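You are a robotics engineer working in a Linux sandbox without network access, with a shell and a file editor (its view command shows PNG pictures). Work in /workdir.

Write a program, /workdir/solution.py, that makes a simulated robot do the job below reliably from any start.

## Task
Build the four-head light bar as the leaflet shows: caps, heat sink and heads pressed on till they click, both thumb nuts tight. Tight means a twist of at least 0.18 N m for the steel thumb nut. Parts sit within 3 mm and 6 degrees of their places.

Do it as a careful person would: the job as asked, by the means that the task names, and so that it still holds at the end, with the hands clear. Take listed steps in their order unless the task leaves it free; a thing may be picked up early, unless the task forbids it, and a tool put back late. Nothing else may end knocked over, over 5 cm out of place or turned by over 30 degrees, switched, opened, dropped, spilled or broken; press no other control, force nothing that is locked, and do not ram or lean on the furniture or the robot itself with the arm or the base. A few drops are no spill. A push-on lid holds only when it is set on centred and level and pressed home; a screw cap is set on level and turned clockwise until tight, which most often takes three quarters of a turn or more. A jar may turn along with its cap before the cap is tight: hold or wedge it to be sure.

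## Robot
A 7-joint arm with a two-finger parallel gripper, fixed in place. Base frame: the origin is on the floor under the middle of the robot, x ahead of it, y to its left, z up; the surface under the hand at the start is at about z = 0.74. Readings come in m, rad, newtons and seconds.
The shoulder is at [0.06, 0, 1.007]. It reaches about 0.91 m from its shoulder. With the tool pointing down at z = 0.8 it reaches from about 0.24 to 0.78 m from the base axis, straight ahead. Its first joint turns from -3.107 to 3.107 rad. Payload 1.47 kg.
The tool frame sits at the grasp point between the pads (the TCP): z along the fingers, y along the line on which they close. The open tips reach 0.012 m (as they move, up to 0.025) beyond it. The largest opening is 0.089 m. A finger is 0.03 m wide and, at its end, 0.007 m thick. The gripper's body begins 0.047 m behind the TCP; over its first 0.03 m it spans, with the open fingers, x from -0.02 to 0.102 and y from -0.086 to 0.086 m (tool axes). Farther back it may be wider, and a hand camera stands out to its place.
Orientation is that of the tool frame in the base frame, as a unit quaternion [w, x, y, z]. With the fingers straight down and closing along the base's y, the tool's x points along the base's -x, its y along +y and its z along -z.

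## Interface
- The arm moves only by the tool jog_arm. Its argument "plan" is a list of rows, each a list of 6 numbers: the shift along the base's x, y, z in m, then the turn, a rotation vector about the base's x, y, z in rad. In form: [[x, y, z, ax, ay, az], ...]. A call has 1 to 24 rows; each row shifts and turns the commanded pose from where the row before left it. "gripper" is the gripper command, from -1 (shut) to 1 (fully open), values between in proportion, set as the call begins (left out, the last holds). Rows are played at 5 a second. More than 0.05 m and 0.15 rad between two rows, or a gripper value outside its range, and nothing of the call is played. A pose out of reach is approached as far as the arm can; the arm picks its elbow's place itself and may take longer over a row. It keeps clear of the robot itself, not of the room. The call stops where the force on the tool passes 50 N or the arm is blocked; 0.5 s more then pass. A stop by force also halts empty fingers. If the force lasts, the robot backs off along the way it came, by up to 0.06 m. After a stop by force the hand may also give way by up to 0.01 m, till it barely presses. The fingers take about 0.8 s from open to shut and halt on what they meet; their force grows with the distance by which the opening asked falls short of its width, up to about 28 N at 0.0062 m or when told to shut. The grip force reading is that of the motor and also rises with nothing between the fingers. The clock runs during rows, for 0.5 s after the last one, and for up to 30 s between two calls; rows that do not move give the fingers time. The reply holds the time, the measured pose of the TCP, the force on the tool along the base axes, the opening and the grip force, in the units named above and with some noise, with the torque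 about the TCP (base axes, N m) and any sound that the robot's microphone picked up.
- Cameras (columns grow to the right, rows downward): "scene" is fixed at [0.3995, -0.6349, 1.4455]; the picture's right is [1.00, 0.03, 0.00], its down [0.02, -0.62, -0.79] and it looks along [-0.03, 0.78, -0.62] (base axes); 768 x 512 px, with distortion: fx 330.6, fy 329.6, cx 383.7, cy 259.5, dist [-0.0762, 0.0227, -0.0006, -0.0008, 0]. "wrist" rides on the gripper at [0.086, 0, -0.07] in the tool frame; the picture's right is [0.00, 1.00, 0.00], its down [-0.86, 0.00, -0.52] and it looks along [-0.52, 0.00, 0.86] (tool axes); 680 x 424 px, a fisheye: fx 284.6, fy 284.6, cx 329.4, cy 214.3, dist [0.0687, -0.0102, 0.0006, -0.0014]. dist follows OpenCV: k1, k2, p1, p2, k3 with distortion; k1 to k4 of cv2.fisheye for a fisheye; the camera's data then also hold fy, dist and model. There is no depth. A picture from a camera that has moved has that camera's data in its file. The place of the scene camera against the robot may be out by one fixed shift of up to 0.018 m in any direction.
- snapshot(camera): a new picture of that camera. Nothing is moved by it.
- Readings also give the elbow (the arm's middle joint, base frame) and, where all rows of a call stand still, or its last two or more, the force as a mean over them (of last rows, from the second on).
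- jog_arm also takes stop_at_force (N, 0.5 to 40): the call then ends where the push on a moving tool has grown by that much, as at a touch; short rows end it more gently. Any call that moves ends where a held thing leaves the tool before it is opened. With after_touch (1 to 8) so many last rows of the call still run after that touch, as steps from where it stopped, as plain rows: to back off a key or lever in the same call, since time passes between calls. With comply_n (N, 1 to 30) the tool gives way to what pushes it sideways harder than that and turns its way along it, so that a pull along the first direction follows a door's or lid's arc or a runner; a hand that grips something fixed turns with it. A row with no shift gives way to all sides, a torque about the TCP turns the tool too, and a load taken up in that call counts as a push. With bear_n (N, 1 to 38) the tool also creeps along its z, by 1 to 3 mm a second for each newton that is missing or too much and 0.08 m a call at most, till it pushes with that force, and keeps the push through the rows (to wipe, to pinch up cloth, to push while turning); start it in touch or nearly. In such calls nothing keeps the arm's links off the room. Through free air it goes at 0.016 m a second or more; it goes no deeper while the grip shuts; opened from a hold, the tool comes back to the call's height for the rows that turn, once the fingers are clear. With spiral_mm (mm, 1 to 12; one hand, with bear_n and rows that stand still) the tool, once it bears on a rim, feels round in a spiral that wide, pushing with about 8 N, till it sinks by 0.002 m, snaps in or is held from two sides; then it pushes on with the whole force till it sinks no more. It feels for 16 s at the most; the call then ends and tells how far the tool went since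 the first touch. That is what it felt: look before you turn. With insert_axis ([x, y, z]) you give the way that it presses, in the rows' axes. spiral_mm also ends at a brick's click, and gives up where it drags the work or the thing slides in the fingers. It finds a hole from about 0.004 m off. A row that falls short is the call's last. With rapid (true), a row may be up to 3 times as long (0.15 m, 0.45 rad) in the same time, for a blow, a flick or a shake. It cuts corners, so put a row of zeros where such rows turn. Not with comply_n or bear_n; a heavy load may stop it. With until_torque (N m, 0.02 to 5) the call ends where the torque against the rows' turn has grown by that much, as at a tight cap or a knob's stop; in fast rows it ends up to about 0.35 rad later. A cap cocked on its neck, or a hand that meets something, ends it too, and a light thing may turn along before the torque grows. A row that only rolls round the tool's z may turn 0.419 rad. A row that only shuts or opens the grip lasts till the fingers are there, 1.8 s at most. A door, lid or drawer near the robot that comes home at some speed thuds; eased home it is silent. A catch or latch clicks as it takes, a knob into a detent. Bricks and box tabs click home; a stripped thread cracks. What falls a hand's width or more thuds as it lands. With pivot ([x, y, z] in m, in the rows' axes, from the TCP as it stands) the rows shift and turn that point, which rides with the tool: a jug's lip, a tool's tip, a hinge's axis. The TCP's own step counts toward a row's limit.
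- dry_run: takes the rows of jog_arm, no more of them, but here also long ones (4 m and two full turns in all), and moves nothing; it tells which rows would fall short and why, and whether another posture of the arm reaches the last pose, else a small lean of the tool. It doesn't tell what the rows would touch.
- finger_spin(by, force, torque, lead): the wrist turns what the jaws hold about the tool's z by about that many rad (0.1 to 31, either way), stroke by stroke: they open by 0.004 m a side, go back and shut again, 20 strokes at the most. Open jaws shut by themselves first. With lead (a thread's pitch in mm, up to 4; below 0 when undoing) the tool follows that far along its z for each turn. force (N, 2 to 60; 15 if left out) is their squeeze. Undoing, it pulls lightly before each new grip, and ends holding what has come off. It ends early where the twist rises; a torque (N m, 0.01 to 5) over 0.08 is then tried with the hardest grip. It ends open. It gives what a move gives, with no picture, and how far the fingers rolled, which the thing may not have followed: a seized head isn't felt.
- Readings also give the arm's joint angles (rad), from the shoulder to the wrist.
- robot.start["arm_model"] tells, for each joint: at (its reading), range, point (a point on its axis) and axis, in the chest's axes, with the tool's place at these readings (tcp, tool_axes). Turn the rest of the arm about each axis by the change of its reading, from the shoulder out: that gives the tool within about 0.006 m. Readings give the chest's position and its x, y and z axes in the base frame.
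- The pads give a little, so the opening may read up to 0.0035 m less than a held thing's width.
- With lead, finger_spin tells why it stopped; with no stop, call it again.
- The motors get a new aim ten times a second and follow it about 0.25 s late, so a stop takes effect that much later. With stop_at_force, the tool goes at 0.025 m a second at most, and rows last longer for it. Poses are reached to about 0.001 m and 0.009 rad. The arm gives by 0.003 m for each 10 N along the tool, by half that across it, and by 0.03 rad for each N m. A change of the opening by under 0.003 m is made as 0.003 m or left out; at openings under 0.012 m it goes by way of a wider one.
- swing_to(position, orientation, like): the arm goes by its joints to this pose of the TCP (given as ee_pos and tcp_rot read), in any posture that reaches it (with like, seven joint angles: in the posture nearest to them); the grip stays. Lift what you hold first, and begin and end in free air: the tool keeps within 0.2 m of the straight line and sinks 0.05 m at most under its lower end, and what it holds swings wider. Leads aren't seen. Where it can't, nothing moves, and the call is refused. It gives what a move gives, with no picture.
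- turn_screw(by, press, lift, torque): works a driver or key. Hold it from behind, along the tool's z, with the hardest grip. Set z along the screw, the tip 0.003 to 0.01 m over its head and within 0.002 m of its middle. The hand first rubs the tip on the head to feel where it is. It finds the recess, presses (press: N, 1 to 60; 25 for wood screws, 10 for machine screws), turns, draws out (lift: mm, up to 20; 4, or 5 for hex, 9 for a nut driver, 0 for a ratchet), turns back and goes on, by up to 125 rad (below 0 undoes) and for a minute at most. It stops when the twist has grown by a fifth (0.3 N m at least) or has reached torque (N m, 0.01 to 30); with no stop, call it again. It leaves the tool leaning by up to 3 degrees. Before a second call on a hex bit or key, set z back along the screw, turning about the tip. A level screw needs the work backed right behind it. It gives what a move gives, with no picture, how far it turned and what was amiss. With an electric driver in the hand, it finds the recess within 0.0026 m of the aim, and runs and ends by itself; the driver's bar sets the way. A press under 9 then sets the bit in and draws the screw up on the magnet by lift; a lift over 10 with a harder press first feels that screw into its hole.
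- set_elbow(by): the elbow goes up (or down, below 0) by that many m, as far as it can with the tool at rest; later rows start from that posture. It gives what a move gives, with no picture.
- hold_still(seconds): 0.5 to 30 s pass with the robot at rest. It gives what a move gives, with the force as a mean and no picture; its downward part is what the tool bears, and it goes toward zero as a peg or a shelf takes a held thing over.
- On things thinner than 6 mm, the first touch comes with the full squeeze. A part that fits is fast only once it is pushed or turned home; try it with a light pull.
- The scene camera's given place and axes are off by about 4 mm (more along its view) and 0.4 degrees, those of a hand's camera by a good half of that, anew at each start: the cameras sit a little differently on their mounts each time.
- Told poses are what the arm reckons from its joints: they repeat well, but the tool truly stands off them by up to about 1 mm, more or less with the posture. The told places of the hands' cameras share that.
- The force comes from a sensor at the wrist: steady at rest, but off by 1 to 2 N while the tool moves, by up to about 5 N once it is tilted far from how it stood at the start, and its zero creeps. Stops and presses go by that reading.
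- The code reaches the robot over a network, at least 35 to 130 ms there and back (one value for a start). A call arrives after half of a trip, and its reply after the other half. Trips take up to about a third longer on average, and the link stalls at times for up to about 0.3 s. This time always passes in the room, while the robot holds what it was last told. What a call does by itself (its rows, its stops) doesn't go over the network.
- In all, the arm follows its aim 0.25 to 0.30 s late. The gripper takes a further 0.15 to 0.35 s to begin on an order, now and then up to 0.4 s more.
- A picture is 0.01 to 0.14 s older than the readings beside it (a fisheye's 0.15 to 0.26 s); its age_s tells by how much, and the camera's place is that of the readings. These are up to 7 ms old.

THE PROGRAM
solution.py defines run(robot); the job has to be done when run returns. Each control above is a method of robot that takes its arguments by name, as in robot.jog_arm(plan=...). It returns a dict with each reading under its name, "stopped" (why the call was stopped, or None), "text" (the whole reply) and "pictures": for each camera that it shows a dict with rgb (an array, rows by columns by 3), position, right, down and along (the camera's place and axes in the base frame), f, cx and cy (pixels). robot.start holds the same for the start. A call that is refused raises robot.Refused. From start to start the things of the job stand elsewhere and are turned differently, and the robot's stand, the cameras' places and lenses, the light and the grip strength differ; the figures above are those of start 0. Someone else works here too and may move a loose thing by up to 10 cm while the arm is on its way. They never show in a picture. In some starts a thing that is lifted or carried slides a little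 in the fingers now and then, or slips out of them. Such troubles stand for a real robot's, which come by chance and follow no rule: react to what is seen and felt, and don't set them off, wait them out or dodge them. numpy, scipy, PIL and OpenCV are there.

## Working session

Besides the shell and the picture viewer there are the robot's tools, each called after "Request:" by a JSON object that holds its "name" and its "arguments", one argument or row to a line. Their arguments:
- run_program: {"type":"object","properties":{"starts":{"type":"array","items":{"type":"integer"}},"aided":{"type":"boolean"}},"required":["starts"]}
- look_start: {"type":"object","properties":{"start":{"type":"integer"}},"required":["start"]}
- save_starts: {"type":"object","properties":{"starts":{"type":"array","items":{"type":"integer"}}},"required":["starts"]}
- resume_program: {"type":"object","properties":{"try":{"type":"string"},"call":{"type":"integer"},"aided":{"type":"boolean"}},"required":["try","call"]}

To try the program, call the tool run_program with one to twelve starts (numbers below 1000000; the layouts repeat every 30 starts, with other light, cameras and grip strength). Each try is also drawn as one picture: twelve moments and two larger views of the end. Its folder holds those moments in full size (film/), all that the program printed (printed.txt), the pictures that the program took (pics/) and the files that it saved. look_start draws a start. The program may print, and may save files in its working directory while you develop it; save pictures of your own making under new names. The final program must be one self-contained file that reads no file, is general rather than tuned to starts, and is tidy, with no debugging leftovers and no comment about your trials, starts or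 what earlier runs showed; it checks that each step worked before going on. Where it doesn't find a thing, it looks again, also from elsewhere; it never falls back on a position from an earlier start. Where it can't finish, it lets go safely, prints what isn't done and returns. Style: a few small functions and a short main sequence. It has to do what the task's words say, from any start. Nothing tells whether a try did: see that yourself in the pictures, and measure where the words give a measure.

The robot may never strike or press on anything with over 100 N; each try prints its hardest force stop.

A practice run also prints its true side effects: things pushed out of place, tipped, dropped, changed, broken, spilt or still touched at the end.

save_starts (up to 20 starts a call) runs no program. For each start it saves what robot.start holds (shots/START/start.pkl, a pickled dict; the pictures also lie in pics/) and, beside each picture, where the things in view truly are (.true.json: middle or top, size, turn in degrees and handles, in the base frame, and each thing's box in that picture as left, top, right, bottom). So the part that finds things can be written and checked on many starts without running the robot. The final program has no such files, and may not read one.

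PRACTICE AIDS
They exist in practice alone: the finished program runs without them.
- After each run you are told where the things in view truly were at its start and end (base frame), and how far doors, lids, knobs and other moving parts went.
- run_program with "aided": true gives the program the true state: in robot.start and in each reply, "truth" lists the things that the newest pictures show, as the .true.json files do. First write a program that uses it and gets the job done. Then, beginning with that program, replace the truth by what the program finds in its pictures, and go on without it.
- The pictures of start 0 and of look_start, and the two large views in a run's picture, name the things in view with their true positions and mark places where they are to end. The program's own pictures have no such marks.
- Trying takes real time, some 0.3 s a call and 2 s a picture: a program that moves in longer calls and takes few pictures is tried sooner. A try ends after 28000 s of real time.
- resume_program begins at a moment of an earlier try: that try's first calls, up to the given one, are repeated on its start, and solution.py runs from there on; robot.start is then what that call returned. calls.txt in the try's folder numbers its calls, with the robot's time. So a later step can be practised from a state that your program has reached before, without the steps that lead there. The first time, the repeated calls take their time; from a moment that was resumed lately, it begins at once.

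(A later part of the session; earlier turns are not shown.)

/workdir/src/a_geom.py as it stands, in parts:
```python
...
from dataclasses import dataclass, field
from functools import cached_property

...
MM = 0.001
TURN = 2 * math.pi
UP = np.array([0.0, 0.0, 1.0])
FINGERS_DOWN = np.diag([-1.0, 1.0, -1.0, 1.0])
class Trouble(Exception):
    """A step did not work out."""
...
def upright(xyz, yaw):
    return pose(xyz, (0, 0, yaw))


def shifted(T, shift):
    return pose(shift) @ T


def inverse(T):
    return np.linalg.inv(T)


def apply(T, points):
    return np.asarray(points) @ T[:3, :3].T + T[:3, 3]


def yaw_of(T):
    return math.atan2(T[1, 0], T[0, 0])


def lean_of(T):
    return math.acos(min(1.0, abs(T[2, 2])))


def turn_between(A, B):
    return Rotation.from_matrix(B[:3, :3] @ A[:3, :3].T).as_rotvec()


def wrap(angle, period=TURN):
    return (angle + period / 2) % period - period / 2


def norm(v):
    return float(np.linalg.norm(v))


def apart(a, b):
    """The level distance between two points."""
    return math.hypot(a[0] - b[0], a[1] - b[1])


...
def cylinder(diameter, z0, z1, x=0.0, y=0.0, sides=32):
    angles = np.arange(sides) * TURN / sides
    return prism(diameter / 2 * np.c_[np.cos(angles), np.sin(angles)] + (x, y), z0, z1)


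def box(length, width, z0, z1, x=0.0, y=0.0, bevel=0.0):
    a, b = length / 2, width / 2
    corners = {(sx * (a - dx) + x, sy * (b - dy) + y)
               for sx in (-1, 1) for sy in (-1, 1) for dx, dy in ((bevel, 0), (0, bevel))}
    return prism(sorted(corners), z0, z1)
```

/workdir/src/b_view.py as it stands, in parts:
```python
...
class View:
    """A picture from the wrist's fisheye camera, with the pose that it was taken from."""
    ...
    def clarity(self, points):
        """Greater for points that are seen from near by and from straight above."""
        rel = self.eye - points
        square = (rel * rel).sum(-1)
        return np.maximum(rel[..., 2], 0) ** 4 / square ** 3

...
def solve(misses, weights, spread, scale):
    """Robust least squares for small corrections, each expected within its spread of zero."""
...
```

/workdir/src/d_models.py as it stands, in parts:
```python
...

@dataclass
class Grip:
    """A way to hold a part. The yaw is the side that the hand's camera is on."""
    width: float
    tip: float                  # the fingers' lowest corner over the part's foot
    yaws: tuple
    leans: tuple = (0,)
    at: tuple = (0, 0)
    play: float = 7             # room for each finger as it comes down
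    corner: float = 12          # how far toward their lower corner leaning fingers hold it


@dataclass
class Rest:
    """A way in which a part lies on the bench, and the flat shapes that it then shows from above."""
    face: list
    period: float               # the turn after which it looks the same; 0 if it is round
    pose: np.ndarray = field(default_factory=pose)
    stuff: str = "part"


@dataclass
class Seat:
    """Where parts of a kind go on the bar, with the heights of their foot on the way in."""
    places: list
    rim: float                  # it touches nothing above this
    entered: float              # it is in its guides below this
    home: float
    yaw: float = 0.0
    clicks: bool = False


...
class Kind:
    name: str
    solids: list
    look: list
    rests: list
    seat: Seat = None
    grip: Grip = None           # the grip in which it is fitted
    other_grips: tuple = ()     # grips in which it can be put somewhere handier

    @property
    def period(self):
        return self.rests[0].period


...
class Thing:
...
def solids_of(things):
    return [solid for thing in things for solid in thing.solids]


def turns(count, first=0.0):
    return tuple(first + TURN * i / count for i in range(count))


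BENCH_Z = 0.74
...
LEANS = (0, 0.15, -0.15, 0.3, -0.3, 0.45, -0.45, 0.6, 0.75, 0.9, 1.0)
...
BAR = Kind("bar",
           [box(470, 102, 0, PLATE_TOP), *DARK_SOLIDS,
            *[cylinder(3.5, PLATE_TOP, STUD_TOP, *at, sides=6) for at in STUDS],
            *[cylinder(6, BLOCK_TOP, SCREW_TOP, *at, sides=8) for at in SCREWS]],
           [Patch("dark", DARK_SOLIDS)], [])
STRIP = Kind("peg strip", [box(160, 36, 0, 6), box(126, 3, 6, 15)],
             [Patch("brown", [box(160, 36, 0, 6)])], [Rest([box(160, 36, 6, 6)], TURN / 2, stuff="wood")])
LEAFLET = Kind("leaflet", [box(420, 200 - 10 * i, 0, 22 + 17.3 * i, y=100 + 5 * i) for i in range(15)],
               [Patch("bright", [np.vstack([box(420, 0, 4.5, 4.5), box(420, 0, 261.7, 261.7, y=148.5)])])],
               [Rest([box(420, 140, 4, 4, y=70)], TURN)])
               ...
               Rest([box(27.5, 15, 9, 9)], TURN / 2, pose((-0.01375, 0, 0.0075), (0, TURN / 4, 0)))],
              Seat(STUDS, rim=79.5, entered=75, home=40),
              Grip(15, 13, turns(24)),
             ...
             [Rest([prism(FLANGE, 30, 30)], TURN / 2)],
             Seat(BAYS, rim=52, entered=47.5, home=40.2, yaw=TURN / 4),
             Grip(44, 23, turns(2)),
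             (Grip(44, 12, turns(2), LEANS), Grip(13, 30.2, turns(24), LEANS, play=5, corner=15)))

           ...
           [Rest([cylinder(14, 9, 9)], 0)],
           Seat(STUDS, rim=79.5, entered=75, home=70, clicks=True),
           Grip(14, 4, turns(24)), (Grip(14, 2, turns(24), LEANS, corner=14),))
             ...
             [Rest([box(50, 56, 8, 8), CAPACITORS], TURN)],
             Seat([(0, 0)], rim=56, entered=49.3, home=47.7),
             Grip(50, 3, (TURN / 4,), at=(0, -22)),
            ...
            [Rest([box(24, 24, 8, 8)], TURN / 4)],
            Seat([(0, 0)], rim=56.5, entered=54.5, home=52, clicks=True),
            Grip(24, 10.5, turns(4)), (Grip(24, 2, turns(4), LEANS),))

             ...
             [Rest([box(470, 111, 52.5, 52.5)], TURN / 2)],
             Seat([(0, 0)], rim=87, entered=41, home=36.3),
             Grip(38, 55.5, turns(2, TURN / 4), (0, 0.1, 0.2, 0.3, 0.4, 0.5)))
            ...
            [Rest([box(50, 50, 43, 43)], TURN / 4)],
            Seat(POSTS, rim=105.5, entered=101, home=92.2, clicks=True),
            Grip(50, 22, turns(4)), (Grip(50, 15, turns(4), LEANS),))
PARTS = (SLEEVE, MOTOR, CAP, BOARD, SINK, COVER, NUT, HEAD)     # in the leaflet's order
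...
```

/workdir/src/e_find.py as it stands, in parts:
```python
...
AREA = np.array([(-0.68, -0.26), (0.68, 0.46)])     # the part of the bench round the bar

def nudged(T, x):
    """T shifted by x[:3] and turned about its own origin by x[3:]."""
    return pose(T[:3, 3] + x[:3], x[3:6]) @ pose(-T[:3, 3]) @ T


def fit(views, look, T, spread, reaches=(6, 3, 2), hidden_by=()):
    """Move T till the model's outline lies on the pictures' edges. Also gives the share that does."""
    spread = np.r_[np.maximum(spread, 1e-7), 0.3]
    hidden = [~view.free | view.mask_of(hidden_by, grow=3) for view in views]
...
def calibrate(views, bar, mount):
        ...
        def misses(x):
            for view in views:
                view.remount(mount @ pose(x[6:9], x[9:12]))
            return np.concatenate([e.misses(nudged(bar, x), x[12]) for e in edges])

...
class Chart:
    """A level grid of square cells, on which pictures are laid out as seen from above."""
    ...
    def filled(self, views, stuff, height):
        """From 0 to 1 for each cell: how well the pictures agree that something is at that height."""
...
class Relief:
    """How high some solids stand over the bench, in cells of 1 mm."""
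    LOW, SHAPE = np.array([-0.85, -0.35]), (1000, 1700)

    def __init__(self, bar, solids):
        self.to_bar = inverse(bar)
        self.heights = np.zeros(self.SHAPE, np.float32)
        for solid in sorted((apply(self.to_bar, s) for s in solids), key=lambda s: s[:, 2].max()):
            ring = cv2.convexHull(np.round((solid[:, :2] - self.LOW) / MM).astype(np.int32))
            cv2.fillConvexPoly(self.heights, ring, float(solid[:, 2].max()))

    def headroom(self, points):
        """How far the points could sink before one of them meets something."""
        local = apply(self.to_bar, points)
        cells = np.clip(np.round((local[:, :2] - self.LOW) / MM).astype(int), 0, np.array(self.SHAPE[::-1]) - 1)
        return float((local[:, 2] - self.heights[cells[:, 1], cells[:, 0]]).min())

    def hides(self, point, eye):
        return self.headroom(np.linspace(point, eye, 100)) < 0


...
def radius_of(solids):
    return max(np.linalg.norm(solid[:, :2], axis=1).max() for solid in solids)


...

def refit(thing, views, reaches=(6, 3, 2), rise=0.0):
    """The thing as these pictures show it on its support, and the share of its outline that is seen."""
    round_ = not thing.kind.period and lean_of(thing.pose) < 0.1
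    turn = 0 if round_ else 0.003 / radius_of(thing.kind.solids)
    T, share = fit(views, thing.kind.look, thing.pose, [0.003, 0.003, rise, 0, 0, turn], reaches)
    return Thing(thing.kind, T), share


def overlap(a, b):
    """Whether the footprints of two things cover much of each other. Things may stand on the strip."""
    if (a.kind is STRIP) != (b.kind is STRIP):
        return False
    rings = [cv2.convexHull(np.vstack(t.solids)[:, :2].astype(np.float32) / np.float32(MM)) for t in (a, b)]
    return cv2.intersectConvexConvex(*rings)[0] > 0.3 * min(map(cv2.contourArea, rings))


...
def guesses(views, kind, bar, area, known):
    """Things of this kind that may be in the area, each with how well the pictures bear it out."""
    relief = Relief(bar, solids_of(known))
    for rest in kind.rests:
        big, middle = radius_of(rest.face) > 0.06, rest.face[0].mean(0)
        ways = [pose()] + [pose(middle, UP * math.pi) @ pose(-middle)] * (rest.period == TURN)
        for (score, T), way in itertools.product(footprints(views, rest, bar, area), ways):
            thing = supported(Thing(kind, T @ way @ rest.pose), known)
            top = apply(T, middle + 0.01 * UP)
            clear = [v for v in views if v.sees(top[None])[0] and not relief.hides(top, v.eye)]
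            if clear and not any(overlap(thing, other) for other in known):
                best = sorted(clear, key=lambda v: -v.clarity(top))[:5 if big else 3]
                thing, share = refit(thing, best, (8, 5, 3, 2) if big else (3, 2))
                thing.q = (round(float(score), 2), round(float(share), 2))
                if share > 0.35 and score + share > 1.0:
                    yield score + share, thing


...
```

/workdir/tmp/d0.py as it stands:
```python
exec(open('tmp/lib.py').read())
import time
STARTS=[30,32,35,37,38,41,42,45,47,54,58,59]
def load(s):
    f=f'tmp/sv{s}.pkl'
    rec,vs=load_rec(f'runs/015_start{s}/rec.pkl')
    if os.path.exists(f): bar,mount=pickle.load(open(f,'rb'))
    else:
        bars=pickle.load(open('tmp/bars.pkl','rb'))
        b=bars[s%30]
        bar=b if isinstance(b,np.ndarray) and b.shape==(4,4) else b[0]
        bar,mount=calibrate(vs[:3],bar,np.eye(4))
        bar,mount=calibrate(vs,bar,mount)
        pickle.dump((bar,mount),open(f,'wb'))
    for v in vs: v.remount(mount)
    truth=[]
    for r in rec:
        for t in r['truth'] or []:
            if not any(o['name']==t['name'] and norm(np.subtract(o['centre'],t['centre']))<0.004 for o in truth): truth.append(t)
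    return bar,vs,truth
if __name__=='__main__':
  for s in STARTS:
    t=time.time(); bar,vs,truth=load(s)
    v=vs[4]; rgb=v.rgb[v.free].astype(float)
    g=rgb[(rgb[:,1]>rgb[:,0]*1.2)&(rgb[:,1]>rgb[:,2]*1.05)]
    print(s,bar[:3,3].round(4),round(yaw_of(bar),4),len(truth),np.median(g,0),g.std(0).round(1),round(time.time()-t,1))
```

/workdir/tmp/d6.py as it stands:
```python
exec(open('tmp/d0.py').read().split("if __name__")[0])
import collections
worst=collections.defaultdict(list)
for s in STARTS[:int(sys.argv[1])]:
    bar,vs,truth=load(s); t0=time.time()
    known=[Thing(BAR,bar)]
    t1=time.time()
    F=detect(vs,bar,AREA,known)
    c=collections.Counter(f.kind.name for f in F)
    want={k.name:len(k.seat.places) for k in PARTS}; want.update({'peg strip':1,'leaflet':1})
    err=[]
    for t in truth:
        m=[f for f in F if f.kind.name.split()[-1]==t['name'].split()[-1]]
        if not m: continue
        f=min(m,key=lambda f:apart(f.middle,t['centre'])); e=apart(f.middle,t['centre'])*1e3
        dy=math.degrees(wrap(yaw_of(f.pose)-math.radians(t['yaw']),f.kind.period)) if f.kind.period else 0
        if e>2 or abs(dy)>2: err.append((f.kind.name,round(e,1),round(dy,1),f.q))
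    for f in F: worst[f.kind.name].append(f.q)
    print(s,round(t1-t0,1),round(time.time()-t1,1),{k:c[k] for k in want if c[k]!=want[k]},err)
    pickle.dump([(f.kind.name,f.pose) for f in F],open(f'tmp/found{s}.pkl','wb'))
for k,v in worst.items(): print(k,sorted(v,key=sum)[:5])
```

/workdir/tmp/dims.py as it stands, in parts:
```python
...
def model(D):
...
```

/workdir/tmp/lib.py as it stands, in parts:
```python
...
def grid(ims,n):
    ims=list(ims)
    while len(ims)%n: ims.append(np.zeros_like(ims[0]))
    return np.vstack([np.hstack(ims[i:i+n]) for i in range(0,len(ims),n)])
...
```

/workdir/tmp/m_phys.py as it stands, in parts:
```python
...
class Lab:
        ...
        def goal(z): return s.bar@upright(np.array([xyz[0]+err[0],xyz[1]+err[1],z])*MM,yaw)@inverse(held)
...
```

View /workdir/tmp/l.png

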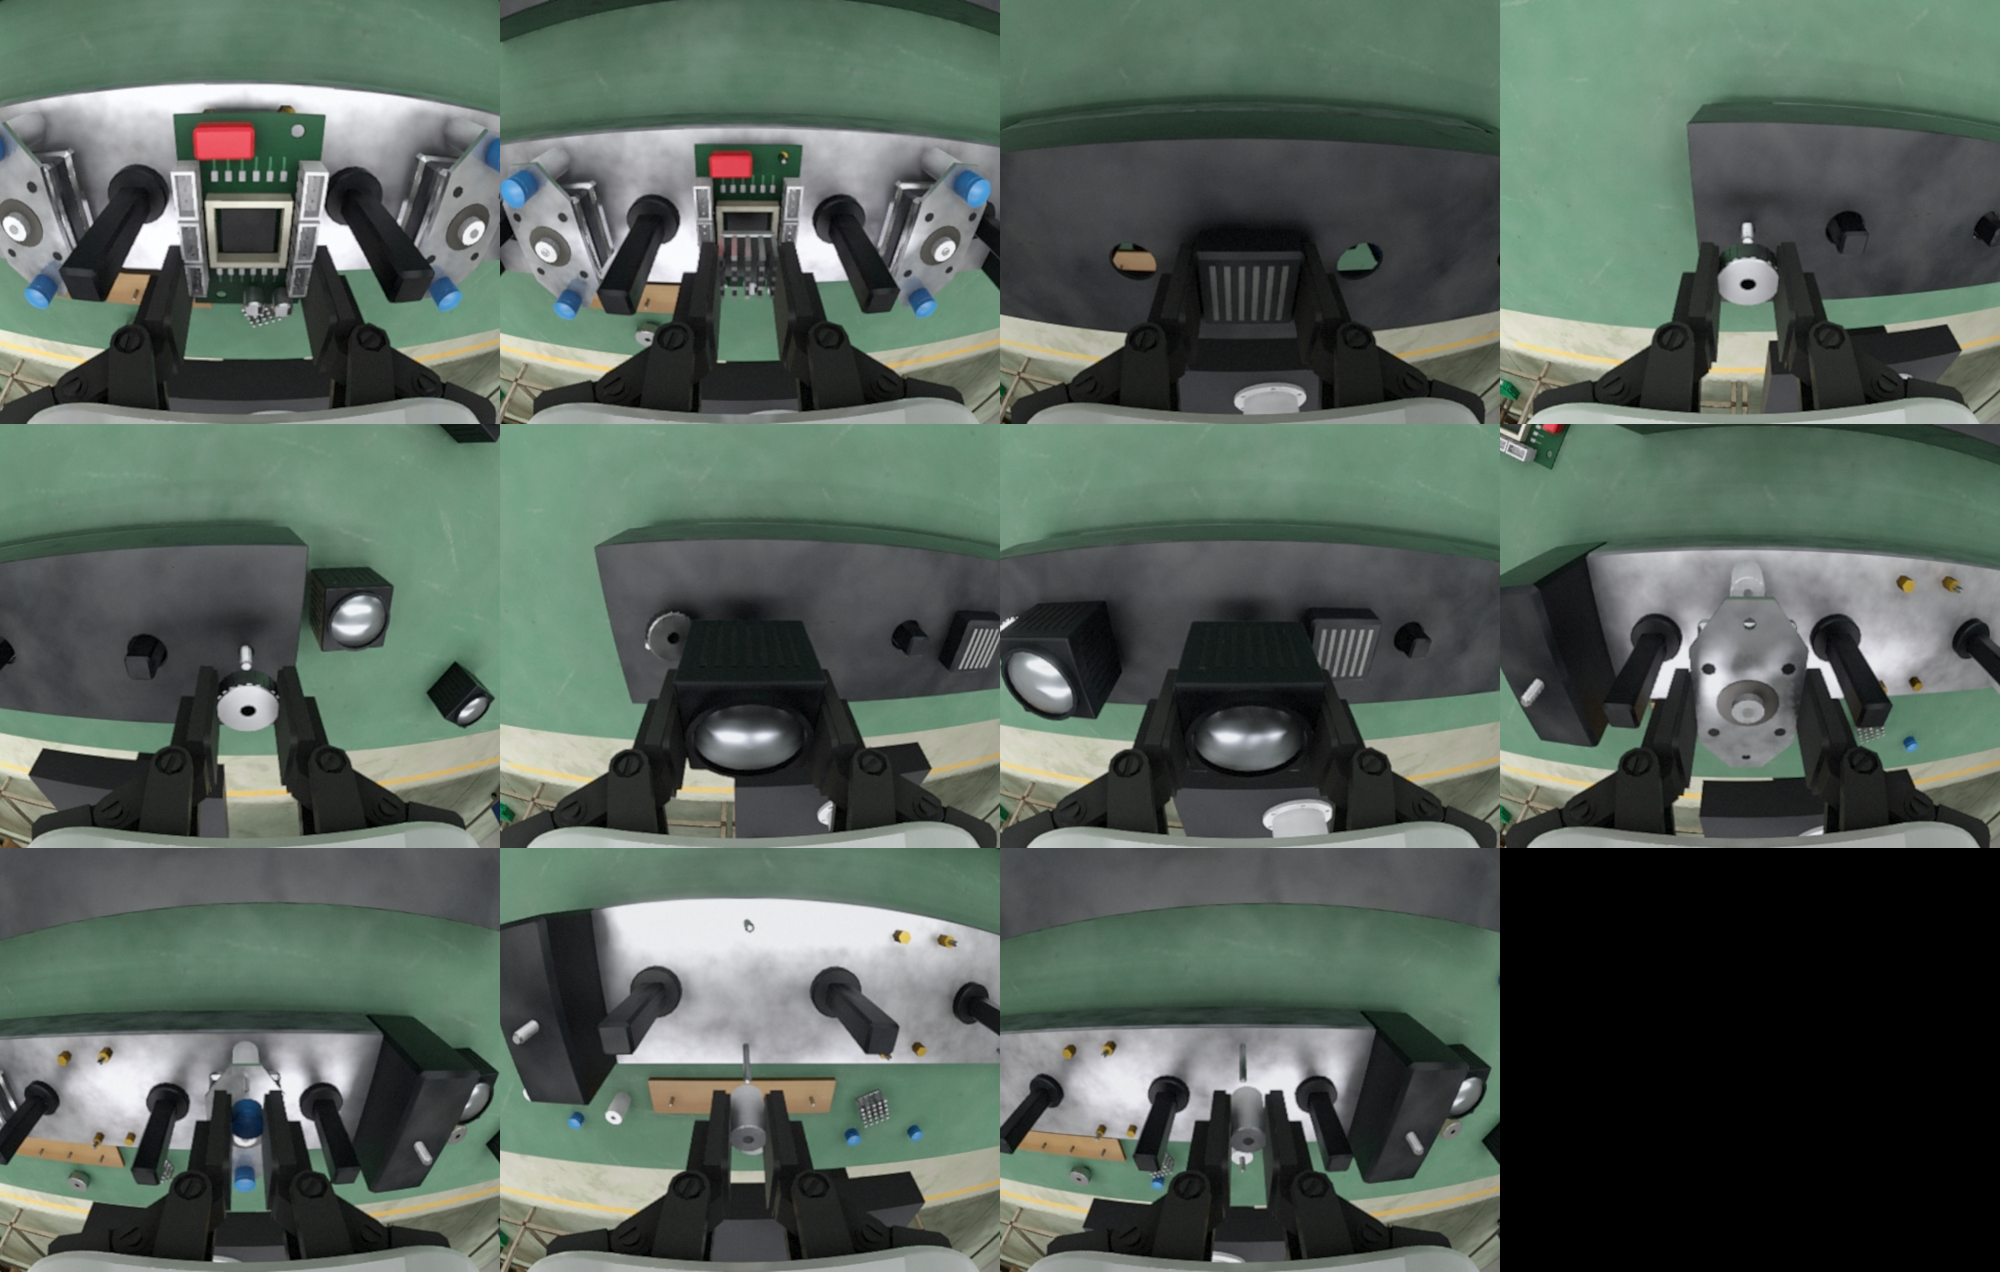

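```bash
cd /workdir && df -h . | tail -1 && cat > src/c_arm.py <<'E'
# ---------------------------------------------------------------- the arm

MAX_GAP = 0.089
STILL = [0.0] * 6
# Width, thickness and the stretch from the tip, in mm, of the pieces of a finger and its links.
FINGER = ((30, 7.5, 0, 6), (30, 15.3, 6, 41), (31, 20, 41, 46), (31, 26, 46, 52), (31, 42, 52, 100))
FINGER_AS_SEEN = ((31, 7.5, 0, 14), (31, 13, 12, 42), (26, 24, 42, 54), (24, 42, 54, 95))
PALM = [box(60, 104, -77, -47, x=8), box(84, 104, -290, -77), box(80, 44, -125, -47, x=62)]
PALM_AS_SEEN = [box(44, 104, -60, -47), box(76, 104, -80, -60)]


def tip_depth(gap):
    """How far the finger tips reach beyond the TCP at this opening."""
    return math.sqrt(0.055 ** 2 - (gap / 2 - 0.009) ** 2) - 0.030


def fingers(pieces, gap, play=0.0):
    """Boxes round the fingers in the tool frame, over all that they sweep if they open by play."""
    tip, half, play = tip_depth(gap) / MM, gap / 2 / MM, play / MM
    return [box(wide, thick + play, tip - high, tip - low, y=side * (half + (thick + play) / 2))
            for side in (-1, 1) for wide, thick, low, high in pieces]


def skin(solid, spacing=0.0045):
    """Points all over the faces of the box round a solid."""
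    low, high = solid.min(0), solid.max(0)
    axes = [np.linspace(a, b, math.ceil((b - a) / spacing) + 1) for a, b in zip(low, high)]
    points = np.stack(np.meshgrid(*axes), -1).reshape(-1, 3)
    return points[((points == low) | (points == high)).any(1)]


@lru_cache(maxsize=32)
def hand_points(gap, play=0.0):
    return np.vstack([skin(s) for s in fingers(FINGER, gap, play)] + [skin(s, 0.008) for s in PALM])


def pointing_down(xyz, yaw, lean=0.0):
    """A tool pose with the camera on the side that yaw gives, the fingers leaning toward it."""
    return upright(xyz, yaw + math.pi) @ FINGERS_DOWN @ pose(turn=(0, lean, 0))


class Arm:
    """The robot's readings and its moves, by poses instead of rows."""

    def __init__(self, robot):
        self.robot = robot
        self.model = robot.start["arm_model"]
        self.chest = np.array(robot.start["chest position"])
        self.shoulder = self.chest + self.model["point"][1]
        self.mount = np.eye(4)
        self.clicks = 0
        self.read(robot.start)
        self.camera = inverse(self.tool) @ self.view(robot.start).told

    def read(self, reply):
        w, x, y, z = reply["tcp_rot"]
        self.tool = pose(reply["ee_pos"], Rotation.from_quat([x, y, z, w]).as_rotvec())
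        self.joints = np.array(reply["joint angles"])
        self.gap = reply["finger_gap"]
        self.clicks += str(reply.get("heard")).count("snap")
        return reply

    @property
    def tcp(self):
        return self.tool[:3, 3]

    def forward(self, joints):
        """The tool's pose at these joint angles, and a point on each joint's axis with that axis."""
        T, lines = np.eye(4), []
        for angle, at, point, axis in zip(joints, *(self.model[k] for k in ("at", "point", "axis"))):
            point, axis = self.chest + point, np.array(axis)
            lines.append((apply(T, point), T[:3, :3] @ axis))
            T = T @ turned_about(point, axis * (angle - at))
        home = pose(self.chest + self.model["tcp"])
        home[:3, :3] = np.transpose(self.model["tool_axes"])
        return T @ home, *np.transpose(lines, (1, 0, 2))

    def forearm(self, joints):
        """Points under the links from the elbow to the hand."""
        elbow, _, wrist, flange = self.forward(joints)[1][3:]
        spine = np.vstack([np.linspace(elbow, wrist, 16), np.linspace(wrist, flange, 6)])
        return (spine[:, None] + cylinder(100, -50, -50, sides=12)).reshape(-1, 3)

    def polar(self, T):
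        """Bearing and distance from the shoulder's axis, height, lean and roll of a tool pose."""
        x, y, _ = T[:3, 3] - self.shoulder
        bearing = math.atan2(y, x)
        local = upright((0, 0, 0), -bearing) @ T
        axis = np.cross(-UP, local[:3, 2])
        lean = axis * lean_of(T) / max(norm(axis), 1e-9)
        roll = yaw_of(pose(turn=-lean) @ local)
        return np.array([bearing, math.hypot(x, y), T[2, 3], lean[0], lean[1], roll])

    def from_polar(self, bearing, distance, z, lean_x=0.0, lean_y=0.0, roll=0.0):
        return (upright(self.shoulder * (1, 1, 0), bearing) @ pose((distance, 0, z), (lean_x, lean_y, 0))
                @ pointing_down((0, 0, 0), roll))

    def posture(self, T):
        """Joint angles with the elbow up that reach T with some reserve, or None."""
        if not 0.25 < norm(apply(T, (0, 0, -0.27)) - self.shoulder) < 0.82:
            return None
        bearing, *_, roll = self.polar(T)
        joints, free = np.array([bearing, 0.5, 0, 1.5, 0, 1.0, -roll]), [0, 1, 3, 4, 5, 6]
        for _ in range(20):
            now, points, axes = self.forward(joints)
            miss = np.r_[T[:3, 3] - now[:3, 3], turn_between(now, T)]
            if norm(miss) < 5e-4:
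                low, high = np.transpose(self.model["range"])
                fits = np.all((joints > low + 0.15) & (joints < high - 0.15))
                return joints if fits and joints[3] > 0.68 else None
            J = np.c_[np.cross(axes, now[:3, 3] - points), axes][free].T
            joints[free] += np.clip(np.linalg.solve(J.T @ J + 1e-4 * np.eye(6), J.T @ miss), -0.4, 0.4)
        return None

    def jog(self, rows, gap=None, **options):
        """Play the rows. Gives the reason if they were stopped."""
        if gap is not None:
            options["gripper"] = float(np.clip(2 * gap / MAX_GAP - 1, -1, 1))
        for first in range(0, len(rows), 24):
            plan = [[float(v) for v in row] for row in rows[first:first + 24]]
            stopped = self.read(self.robot.jog_arm(plan=plan, **options))["stopped"]
            if stopped:
                return stopped
        return None

    def follow(self, path, step, **options):
        """Move along path(0..1), easing in and out."""
        def rows(count):
            poses = [path(0.5 * t + 0.25 - 0.25 * math.cos(math.pi * t))
                     for t in np.linspace(0, 1, count + 1)]
            return np.array([np.r_[b[:3, 3] - a[:3, 3], turn_between(a, b)]
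                             for a, b in zip(poses, poses[1:])])
        probe = 16 * rows(16)
        need = max(np.linalg.norm(probe[:, :3], axis=1).max() / step,
                   np.linalg.norm(probe[:, 3:], axis=1).max() / 0.14)
        return self.jog(rows(math.ceil(need + 1e-6)), **options)

    def line_to(self, goal, step=0.03, **options):
        start = self.tool
        shift, turn = goal[:3, 3] - start[:3, 3], turn_between(start, goal)
        return self.follow(lambda t: shifted(turned_about(start[:3, 3], t * turn) @ start, t * shift),
                           step, **options)

    def rise(self, height, step=0.03, **options):
        return self.line_to(shifted(self.tool, height * UP), step, **options)

    def sink(self, depth, force, step=0.002):
        """Go straight down till the push has grown by force."""
        count = max(1, math.ceil(depth / step))
        return self.jog([[0, 0, -depth / count, 0, 0, 0]] * count, stop_at_force=force)

    def roll(self, angle, **options):
        count = math.ceil(abs(angle) / 0.41 + 1e-6)
        return self.jog([[0, 0, 0, 0, 0, angle / count]] * count, **options)

    def swing_to(self, goal):
        """Go to the goal by the joints, or else round the shoulder."""
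        x, y, z, w = Rotation.from_matrix(goal[:3, :3]).as_quat()
        joints = self.posture(goal)
        if joints is None:
            raise Trouble("a place is out of reach")
        try:
            stopped = self.read(self.robot.swing_to(position=goal[:3, 3].tolist(), orientation=[w, x, y, z],
                                                    like=joints.tolist()))["stopped"]
        except self.robot.Refused:
            start, end = self.polar(self.tool), self.polar(goal)
            stopped = self.follow(lambda t: self.from_polar(*(start + t * (end - start))), 0.04)
        if stopped and norm(self.tcp - goal[:3, 3]) > 0.01:
            raise Trouble(f"the arm was stopped on its way: {stopped}")

    def set_gap(self, gap):
        self.jog([STILL], gap=gap)

    def aimed_at(self, target, yaw, lean, distance):
        """The tool pose that has the target in the middle of the picture."""
        T = pointing_down((0, 0, 0), yaw, lean)
        return shifted(T, target - apply(T @ self.camera, (0, 0, distance)))

    def view(self, reply):
        hand = fingers(FINGER_AS_SEEN, self.gap) + PALM_AS_SEEN
        return View(reply["pictures"]["wrist"], self.mount, [apply(self.tool, s) for s in hand])

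    def look(self, gap=None):
        self.jog([STILL], gap=gap)
        return self.view(self.robot.snapshot(camera="wrist"))


E
python3 - <<'E'
s=open('/workdir/src/a_geom.py').read()
s=s.replace("import cached_property","import cached_property, lru_cache")
s=s.replace('''def inverse(T):''','''def turned_about(point, turn):
    return pose(point, turn) @ pose(-np.asarray(point))


def inverse(T):''')
open('/workdir/src/a_geom.py','w').write(s)
s=open('/workdir/src/e_find.py').read()
s=s.replace('''def nudged(T, x):
    """T shifted by x[:3] and turned about its own origin by x[3:]."""
    return pose(T[:3, 3] + x[:3], x[3:6]) @ pose(-T[:3, 3]) @ T


def fit(views, look, T, spread, reaches=(6, 3, 2), hidden_by=()):
    """Move T till the model's outline lies on the pictures' edges. Also gives the share that does."""
''','''def nudged(T, x, frame):
    """T shifted by x[:3] and turned by x[3:6], both in the given frame."""
    return frame @ pose(x[:3], x[3:6]) @ inverse(frame) @ T


def fit(views, look, T, spread, reaches, hidden_by=(), frame=None):
    """Move T till the model's outline lies on the pictures' edges. Also gives the share that does.

    spread tells how far T is likely to be off along and about the axes of frame (else level ones)."""
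    frame = pose(T[:3, 3]) if frame is None else frame
''').replace("nudged(T, x)","nudged(T, x, frame)").replace("nudged(bar, x)","nudged(bar, x, bar)")
s=s.replace('''    def __init__(self, bar, solids):
        self.to_bar''','''    def __init__(self, bar, solids, margin=0.0):
        self.to_bar''')
s=s.replace('''            cv2.fillConvexPoly(self.heights, ring, float(solid[:, 2].max()))
''','''            top = float(solid[:, 2].max() + min(margin, 0.003))
            cv2.fillConvexPoly(self.heights, ring, top)
            cv2.polylines(self.heights, [ring], True, top, max(1, round(2 * margin / MM)))
''').replace("How high some solids stand over the bench, in cells of 1 mm.","How high some solids, grown by a margin, stand over the bench, in cells of 1 mm.")
s=s.replace("pose(middle, UP * math.pi) @ pose(-middle)","turned_about(middle, math.pi * UP)")
s=s.replace('''            if clear and not any(overlap(thing, other) for other in known):
                best = sorted(clear, key=lambda v: -v.clarity(top))[:5 if big else 3]
                thing, share = refit(thing, best, (8, 5, 3, 2) if big else (3, 2))
''','''            best = sorted(clear, key=lambda v: -v.clarity(top))[:5 if big else 3]
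            if best and best[0].clarity(top) > 2 and not any(overlap(thing, other) for other in known):
                thing, share = refit(thing, best, (8, 5, 3, 2) if big else kind.reaches)
''')
s=s.replace("def refit(thing, views, reaches=(6, 3, 2), rise=0.0):","def refit(thing, views, reaches):").replace("[0.003, 0.003, rise, 0, 0, turn]","[0.003, 0.003, 0, 0, 0, turn]")
s+='''def bench_outline(views, bar):
    """A convex outline, in the base frame, round all of the bench that the pictures show bare."""
    chart = Chart(bar, AREA, 0.004)
    bare = chart.filled(views, "part", 0) + chart.filled(views, "wood", 0) < 0.2
    cells = cv2.convexHull(np.argwhere(ndimage.binary_opening(bare, iterations=3)).astype(np.int32))
    return np.array([chart.place(*cell)[:2, 3] for cell in cells[:, 0]], np.float32)


'''
open('/workdir/src/e_find.py','w').write(s)
s=open('/workdir/src/d_models.py').read()
s=s.replace('''    other_grips: tuple = ()     # grips in which it can be put somewhere handier
''','''    other_grips: tuple = ()     # grips in which it can be put somewhere handier
    reaches: tuple = (5, 3, 2)  # how many pixels away its edges are sought, round by round
''').replace("(Grip(24, 2, turns(4), LEANS),))","(Grip(24, 2, turns(4), LEANS),), reaches=(3, 2, 2))")
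s=s.replace('''    yaw: float = 0.0
    clicks: bool = False
''','''    press: tuple = None         # the opening with which finger tips press on it, and its height there
    yaw: float = 0.0
    clicks: bool = False
''')
for a,b in [("entered=75, home=40)","entered=75, home=40, press=(7, 27.5))"),("home=40.2, ","home=40.2, press=(0, 34.6), "),("home=70, ","home=70, press=(0, 13.5), "),("home=47.7)","home=47.7, press=(0, 8))"),("home=52, ","home=52, press=(0, 17.5), "),("home=36.3)","home=36.3, press=(0, 71.5))"),("home=92.2, ","home=92.2, press=(38, 50), ")]:
    assert a in s; s=s.replace(a,b)
s=s.replace('''@dataclass
class Grip:''','''@dataclass(frozen=True)
class Grip:''').replace('''    corner: float = 12          # how far toward their lower corner leaning fingers hold it
''','''    corner: float = 12          # how far toward their lower corner leaning fingers hold it

    def pose(self, yaw, lean):
        """The tool's pose in the part's frame."""
        along = min(self.corner, 40 * abs(lean))
        height = self.tip + (15 - along) * abs(math.sin(lean))
        return (pointing_down(MM * np.array([*self.at, height]), yaw, lean)
                @ pose((MM * along * np.sign(lean), 0, -tip_depth(self.width * MM))))

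    @property
    def points(self):
        return hand_points(self.width * MM, self.play * MM)

    @property
    def open_gap(self):
        return min(MAX_GAP, (self.width + 2 * self.play) * MM)
''').replace("Grip(13, 30.2,","Grip(13, 29.5,")
open('/workdir/src/d_models.py','w').write(s)
E
cat > src/f_plan.py <<'E'
# ---------------------------------------------------------------- planning

MARGINS = {0.008: 0.0, 0.005: 0.4, 0.0025: 1.2}     # room round the hand, and the cost of having no more


@dataclass
class Grasp:
    """A thing, and the tool's pose in the thing's frame."""
    thing: Thing
    grip: Grip
    tool: np.ndarray
    cost: float = 0.0

    @property
    def pose(self):
        return self.thing.pose @ self.tool


@dataclass
class Bench:
    """What is known of the bench, and the arm that works at it."""
    arm: Arm
    fitted: list                    # the bar and what is on it
    loose: list = field(default_factory=list)
    held: Grasp = None
    outline: np.ndarray = None
    surveys: int = 0
    failed: list = field(default_factory=list)      # tool poses at which a grasp didn't work

    @property
    def bar(self):
        return self.fitted[0].pose

    @property
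    def things(self):
        return self.fitted + self.loose

    @property
    def ceiling(self):
        """A height that is safely over everything but the leaflet."""
        return max(s[:, 2].max() for s in solids_of(t for t in self.things if t.kind is not LEAFLET)) + 0.025

    @property
    def carried(self):
        """The held thing, where it is now."""
        return Thing(self.held.thing.kind, self.arm.tool @ inverse(self.held.tool))

    def relief(self, margin, without=None):
        return Relief(self.bar, solids_of(t for t in self.things if t is not without), margin)

    def body(self):
        """Points on the hand and on what it holds, in the tool frame."""
        if not self.held:
            return hand_points(MAX_GAP - 0.07, 0.035)
        skins = [skin(solid, 0.008) for solid in self.held.thing.kind.solids]
        return np.vstack([self.held.grip.points, apply(inverse(self.held.tool), np.vstack(skins))])

    def inland(self, point):
        """How far a point is from the bench's edge."""
        return cv2.pointPolygonTest(self.outline, (float(point[0]), float(point[1])), True)


def crowding(reliefs, points):
    """The cost of having the hand's points this near to other things."""
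    return next((cost for relief, cost in zip(reliefs, MARGINS.values())
                 if relief.headroom(points) > 0.0008), math.inf)


def reachable(bench, T, relief):
    """Whether the arm gets to T without touching anything, and can lift a thing from there."""
    joints = bench.arm.posture(T)
    return (joints is not None and relief.headroom(bench.arm.forearm(joints)) > 0
            and bench.arm.posture(shifted(T, (bench.ceiling - BENCH_Z) * UP)) is not None)


def grasps(bench, thing, grips):
    """The ways in which the thing can be taken where it is, the best first."""
    reliefs = [bench.relief(margin, without=thing) for margin in MARGINS]
    options = []
    for rank, grip in enumerate(grips):
        for yaw, lean in itertools.product(grip.yaws, grip.leans):
            grasp = Grasp(thing, grip, grip.pose(yaw, lean))
            T = grasp.pose
            if T[2, 2] < -0.5 and abs(T[2, 1]) < 0.05:
                eye = apply(T, bench.arm.camera[:3, 3]) + 0.1 * UP
                grasp.cost = (crowding(reliefs, apply(T, grip.points)) + 1.5 * lean_of(T) + 2 * rank
                              + 0.1 * abs(bench.arm.polar(T)[5]) + reliefs[-1].hides(thing.middle + 0.01 * UP, eye)
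                              + 2 * sum(norm(T - other) < 0.3 and apart(T[:, 3], other[:, 3]) < 0.02
                                        for other in bench.failed))
                options.append(grasp)
    return (grasp for grasp in sorted(options, key=lambda g: g.cost)
            if grasp.cost < math.inf and reachable(bench, grasp.pose, reliefs[0]))


def fitting_grasp(bench, thing):
    """The best grasp in which the thing can be fitted straight away, or None."""
    return next(grasps(bench, thing, [thing.kind.grip]), None) if lean_of(thing.pose) < 0.1 else None


def free_spots(bench, thing):
    """Places on the bench within easy reach that have room for the thing, the best first."""
    relief = bench.relief(0, without=thing)
    room = cv2.distanceTransform((relief.heights == 0).astype(np.uint8), cv2.DIST_L2, 3) * MM
    radius, spots = radius_of(thing.kind.solids), []
    for x, y in itertools.product(*(np.arange(low, high, 0.025) for low, high in AREA.T)):
        point = apply(bench.bar, (x, y, 0))
        column, row = np.round(((x, y) - relief.LOW) / MM).astype(int)
        spare = min(room[row, column], bench.inland(point) - 0.02) - radius
        if spare > 0.012 and 0.36 < apart(point, bench.arm.shoulder) < 0.66:
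            spots.append((apart(point, thing.middle) - 10 * min(spare, 0.06), point))
    return [point for _, point in sorted(spots, key=lambda spot: spot[0])]


def parking(bench, grasp):
    """An upright pose at which the grasped thing can be put down and then taken for fitting, or None."""
    thing = grasp.thing
    reliefs = [bench.relief(margin, without=thing) for margin in MARGINS]
    fitting = [thing.kind.grip.pose(yaw, 0) for yaw in thing.kind.grip.yaws[:4]]
    outward = yaw_of(grasp.tool) + math.pi * (grasp.tool[:2, 2] @ grasp.tool[:2, 0] < -0.1)
    for spot in free_spots(bench, thing)[:150]:
        for roll in (0, 0.5, -0.5, 1, -1, 1.6, -1.6):
            T = upright(spot, bench.arm.polar(pose(spot))[0] + roll - outward)
            ways = [(grasp.grip, [grasp.tool]), (thing.kind.grip, fitting)]
            if all(any(crowding(reliefs, apply(T @ tool, grip.points)) < 1 and reachable(bench, T @ tool, reliefs[0])
                       for tool in tools) for grip, tools in ways):
                return T
    return None


def parking_grasp(bench, things):
    """A grasp in which one of these things can be put somewhere handier, or None."""
    options = [grasp for thing in things
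               for grasp in itertools.islice(grasps(bench, thing, thing.kind.other_grips), 4)]
    return next((grasp for grasp in sorted(options, key=lambda g: g.cost)
                 if parking(bench, grasp) is not None), None)


def seat_pose(bar, grasp, place, height):
    """The pose of a grasped part over its place, turned so that the camera is behind the bar."""
    kind = grasp.thing.kind
    spare = wrap(TURN / 4 - kind.seat.yaw - yaw_of(grasp.tool))
    turn = round(spare / kind.period) * kind.period if kind.period else spare
    return bar @ upright(MM * np.array([*place, height]), kind.seat.yaw + turn)


E
sed -i 's/hand_solids(r\[.gap.\])/fingers(FINGER_AS_SEEN,r["gap"])+PALM_AS_SEEN/' tmp/lib.py
cat > tmp/p1.py <<'E'
exec(open('tmp/d0.py').read().split("if __name__")[0])
exec(open('tmp/tab.py').read().split("if __name__")[0])
K={k.name:k for k in (*PARTS,STRIP,LEAFLET)}
class R: pass
def make(s):
    r=R(); r.start=pickle.load(open(f'shots/{s%30}/start.pkl','rb')); arm=Arm(r)
    if s>=30:
        bar,vs,_=load(s); b=Bench(arm,[Thing(BAR,bar)],[Thing(K[n],T) for n,T in pickle.load(open(f'tmp/found{s}.pkl','rb'))]); b.outline=bench_outline(vs,bar)
    else:
        bar=pickle.load(open('tmp/bars.pkl','rb'))[s]; bar=bar if isinstance(bar,np.ndarray) else bar[0]; bar=upright((*bar[:2,3],0.74),yaw_of(bar))
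        b=Bench(arm,[Thing(BAR,bar)],[Thing(STRIP,bar@pose((-.105,-.105,0))),Thing(LEAFLET,bar@pose((0,0.27,0)))])
        for t in things(s):
            k=[k for k in PARTS if k.name.split()[-1]==t['name'].split()[-1]][0]
            T=upright((*t['centre'][:2],max(0.74,t['foot_top_z'][0])),math.radians(t['yaw']))
            b.loose.append(Thing(k,T@k.rests[1].pose if t['tilt']>45 else T))
        b.outline=apply(bar,box(1300,690,0,0,y=110))[[0,1,3,2],:2].astype(np.float32)
    return b
for s in eval(sys.argv[1]):
    b=make(s); t0=time.time(); out=[]
    for kind in PARTS:
        for place in kind.seat.places:
            mine=[t for t in b.loose if t.kind is kind]
            if not mine: continue
            for _ in range(3):
                mine=[t for t in b.loose if t.kind is kind]
                g=min(filter(None,(fitting_grasp(b,t) for t in mine)),key=lambda g:g.cost,default=None)
                if g: break
                p=parking_grasp(b,mine)
                if not p: break
                T=parking(b,p); b.loose.remove(p.thing); b.loose.append(Thing(kind,T))
                out.append(f"{kind.name}>w{p.grip.width:.0f} r{apart(p.thing.middle,b.arm.shoulder):.2f} l{lean_of(p.pose):.2f} c{p.cost:.1f}")
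            if not g: out.append(f"FAIL {kind.name} {[(apply(inverse(b.bar),t.middle)*1e3).round().tolist() for t in mine]}"); b.loose.remove(mine[0]); continue
            if g.cost>0.9 or lean_of(g.pose)>0.01: out.append(f"{kind.name} c{g.cost:.1f} l{lean_of(g.pose):.1f}")
            b.loose.remove(g.thing); T=seat_pose(b.bar,g,place,kind.seat.home); b.fitted.append(Thing(kind,T))
            if b.arm.posture(shifted(T@g.tool,UP*(b.ceiling-T[2,3]))) is None: out.append(f'UNREACH {kind.name}')
    print(s,round(time.time()-t0,1),'; '.join(out))
E
python3 tmp/d6.py 12 | head -12; python3 tmp/p1.py "STARTS"
```

```text
/dev/vda        252G  2.1G   80G   3% /
30 0.0 13.5 {} []
32 0.0 15.3 {} []
35 0.0 15.7 {} []
37 0.0 15.0 {} []
38 0.0 14.0 {} []
41 0.0 16.7 {} []
42 0.0 14.4 {'head': 3} [('head', 182.1, -32.0, (0.69, 0.88))]
45 0.0 15.8 {} [('sleeve', 2.1, 0, (0.68, 0.98)), ('motor', 2.3, 0.5, (0.78, 0.99)), ('motor', 2.5, 0.2, (0.85, 0.98)), ('board', 2.3, 0.4, (0.62, 0.74)), ('thumb nut', 2.5, 0, (0.79, 1.0)), ('head', 2.1, 0.2, (0.82, 0.88))]
47 0.0 14.0 {} []
54 0.0 12.9 {} []
58 0.0 15.2 {} []
59 0.0 14.8 {} []
30 13.4 sleeve>w15 r0.77 l0.30 c0.9; motor>w44 r0.80 l0.75 c1.2; motor>w13 r0.68 l0.00 c2.0; cap>w14 r0.71 l0.15 c0.2; cap>w14 r0.76 l0.30 c0.5; FAIL board [[-324.0, 176.0, 1.0]]; head>w50 r0.74 l0.30 c0.5
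32 4.4 FAIL sleeve [[-1.0, -109.0, 8.0]]; motor>w44 r0.75 l0.30 c0.5; cap>w14 r0.38 l0.15 c0.9; board>w50 r0.86 l0.90 c1.4; head>w50 r0.71 l0.15 c0.3
35 6.4 sleeve>w15 r0.50 l0.75 c1.1; motor>w13 r0.85 l0.75 c3.1; board>w80 r0.74 l0.15 c2.2; cover c0.5 l0.3; head>w50 r0.77 l0.45 c0.7; head>w50 r0.82 l0.60 c0.9
37 6.3 motor>w44 r0.76 l0.30 c0.5; cap>w14 r0.72 l0.30 c0.5; head>w50 r0.82 l0.60 c0.9; head>w50 r0.80 l0.60 c0.9
38 11.4 motor>w44 r0.80 l0.60 c1.0; motor>w13 r0.77 l0.30 c2.5; cap>w14 r0.74 l0.30 c0.5; thumb nut c1.5 l0.0; head>w50 r0.70 l0.15 c0.2
41 6.9 FAIL sleeve [[-175.0, 237.0, 14.0]]; motor>w44 r0.77 l0.45 c0.7; FAIL cap [[-2.0, -75.0, 7.0]]; board>w80 r0.79 l0.45 c3.1; cover c0.2 l0.1; head>w50 r0.75 l0.30 c0.5
42 8.0 sleeve>w15 r0.22 l0.15 c0.2; motor>w44 r0.72 l0.15 c0.3; cap>w14 r0.22 l0.30 c0.5; heat sink c1.4 l0.0; head>w50 r0.70 l0.15 c0.2
45 9.5 motor>w44 r0.68 l0.60 c1.0; motor>w13 r0.87 l0.90 c3.4; board>w50 r0.79 l0.60 c1.0; head>w50 r0.75 l0.30 c0.5
47 11.2 motor>w44 r0.75 l0.30 c0.5; cap>w14 r0.78 l0.45 c0.7; cover c0.3 l0.2; head>w50 r0.71 l0.15 c0.3; head>w50 r0.84 l0.75 c1.2
54 7.9 sleeve>w15 r0.73 l0.30 c0.9; motor>w44 r0.74 l0.45 c0.8; head>w50 r0.71 l0.15 c0.3; head>w50 r0.81 l0.60 c0.9
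58 6.6 motor>w44 r0.70 l0.00 c0.2; board>w50 r0.79 l0.60 c1.0; heat sink>w24 r0.48 l0.45 c0.7; cover c0.3 l0.2; head>w50 r0.81 l0.60 c0.9
59 9.2 cap>w14 r0.76 l0.30 c0.5; board>w50 r0.78 l0.45 c0.7; head>w50 r0.69 l0.15 c0.3; FAIL head [[360.0, 281.0, 22.0]]
```

```bash
cd /workdir && cat > tmp/p2.py <<'E'
exec(open('tmp/p1.py').read().split("for s in eval")[0])
ims=[]
for s,xy in [(30,(-324,176)),(32,(-1,-109)),(41,(-175,237)),(41,(-2,-75)),(59,(360,281)),(35,(0,0))]:
    b=make(s); th=min(b.loose,key=lambda t:apart(apply(inverse(b.bar),t.middle)*1e3,xy))
    H=b.relief(0).heights
    im=cv2.applyColorMap(np.clip(H*1e3*2+(H>0)*30,0,255).astype(np.uint8),cv2.COLORMAP_JET)
    c=np.round((apply(inverse(b.bar),th.middle)[:2]-Relief.LOW)/MM).astype(int); sh=np.round((apply(inverse(b.bar),b.arm.shoulder)[:2]-Relief.LOW)/MM).astype(int)
    cv2.line(im,tuple(c),tuple(sh),(255,255,255),1)
    ims.append(cv2.getRectSubPix(im,(560,560),(float(c[0]),float(c[1])))[::-1])
    gs=list(itertools.islice(grasps(b,th,th.kind.other_grips),5))
    print(s,th.kind.name,round(apart(th.middle,b.arm.shoulder),3),[(round(g.cost,1),round(lean_of(g.pose),2),parking(b,g) is not None) for g in gs],len(free_spots(b,th)))
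cv2.imwrite('tmp/l.png',grid(ims,3))
E
python3 tmp/p2.py
```

```text
30 board 0.846 [] 14
32 sleeve 0.396 [] 183
41 sleeve 0.85 [] 153
41 cap 0.493 [] 159
59 head 0.863 [] 32
35 thumb nut 0.475 [(np.float64(0.0), 0.0, True), (np.float64(0.1), 0.0, True), (np.float64(0.1), 0.0, True), (np.float64(0.1), 0.0, True), (np.float64(0.1), 0.0, True)] 90
```

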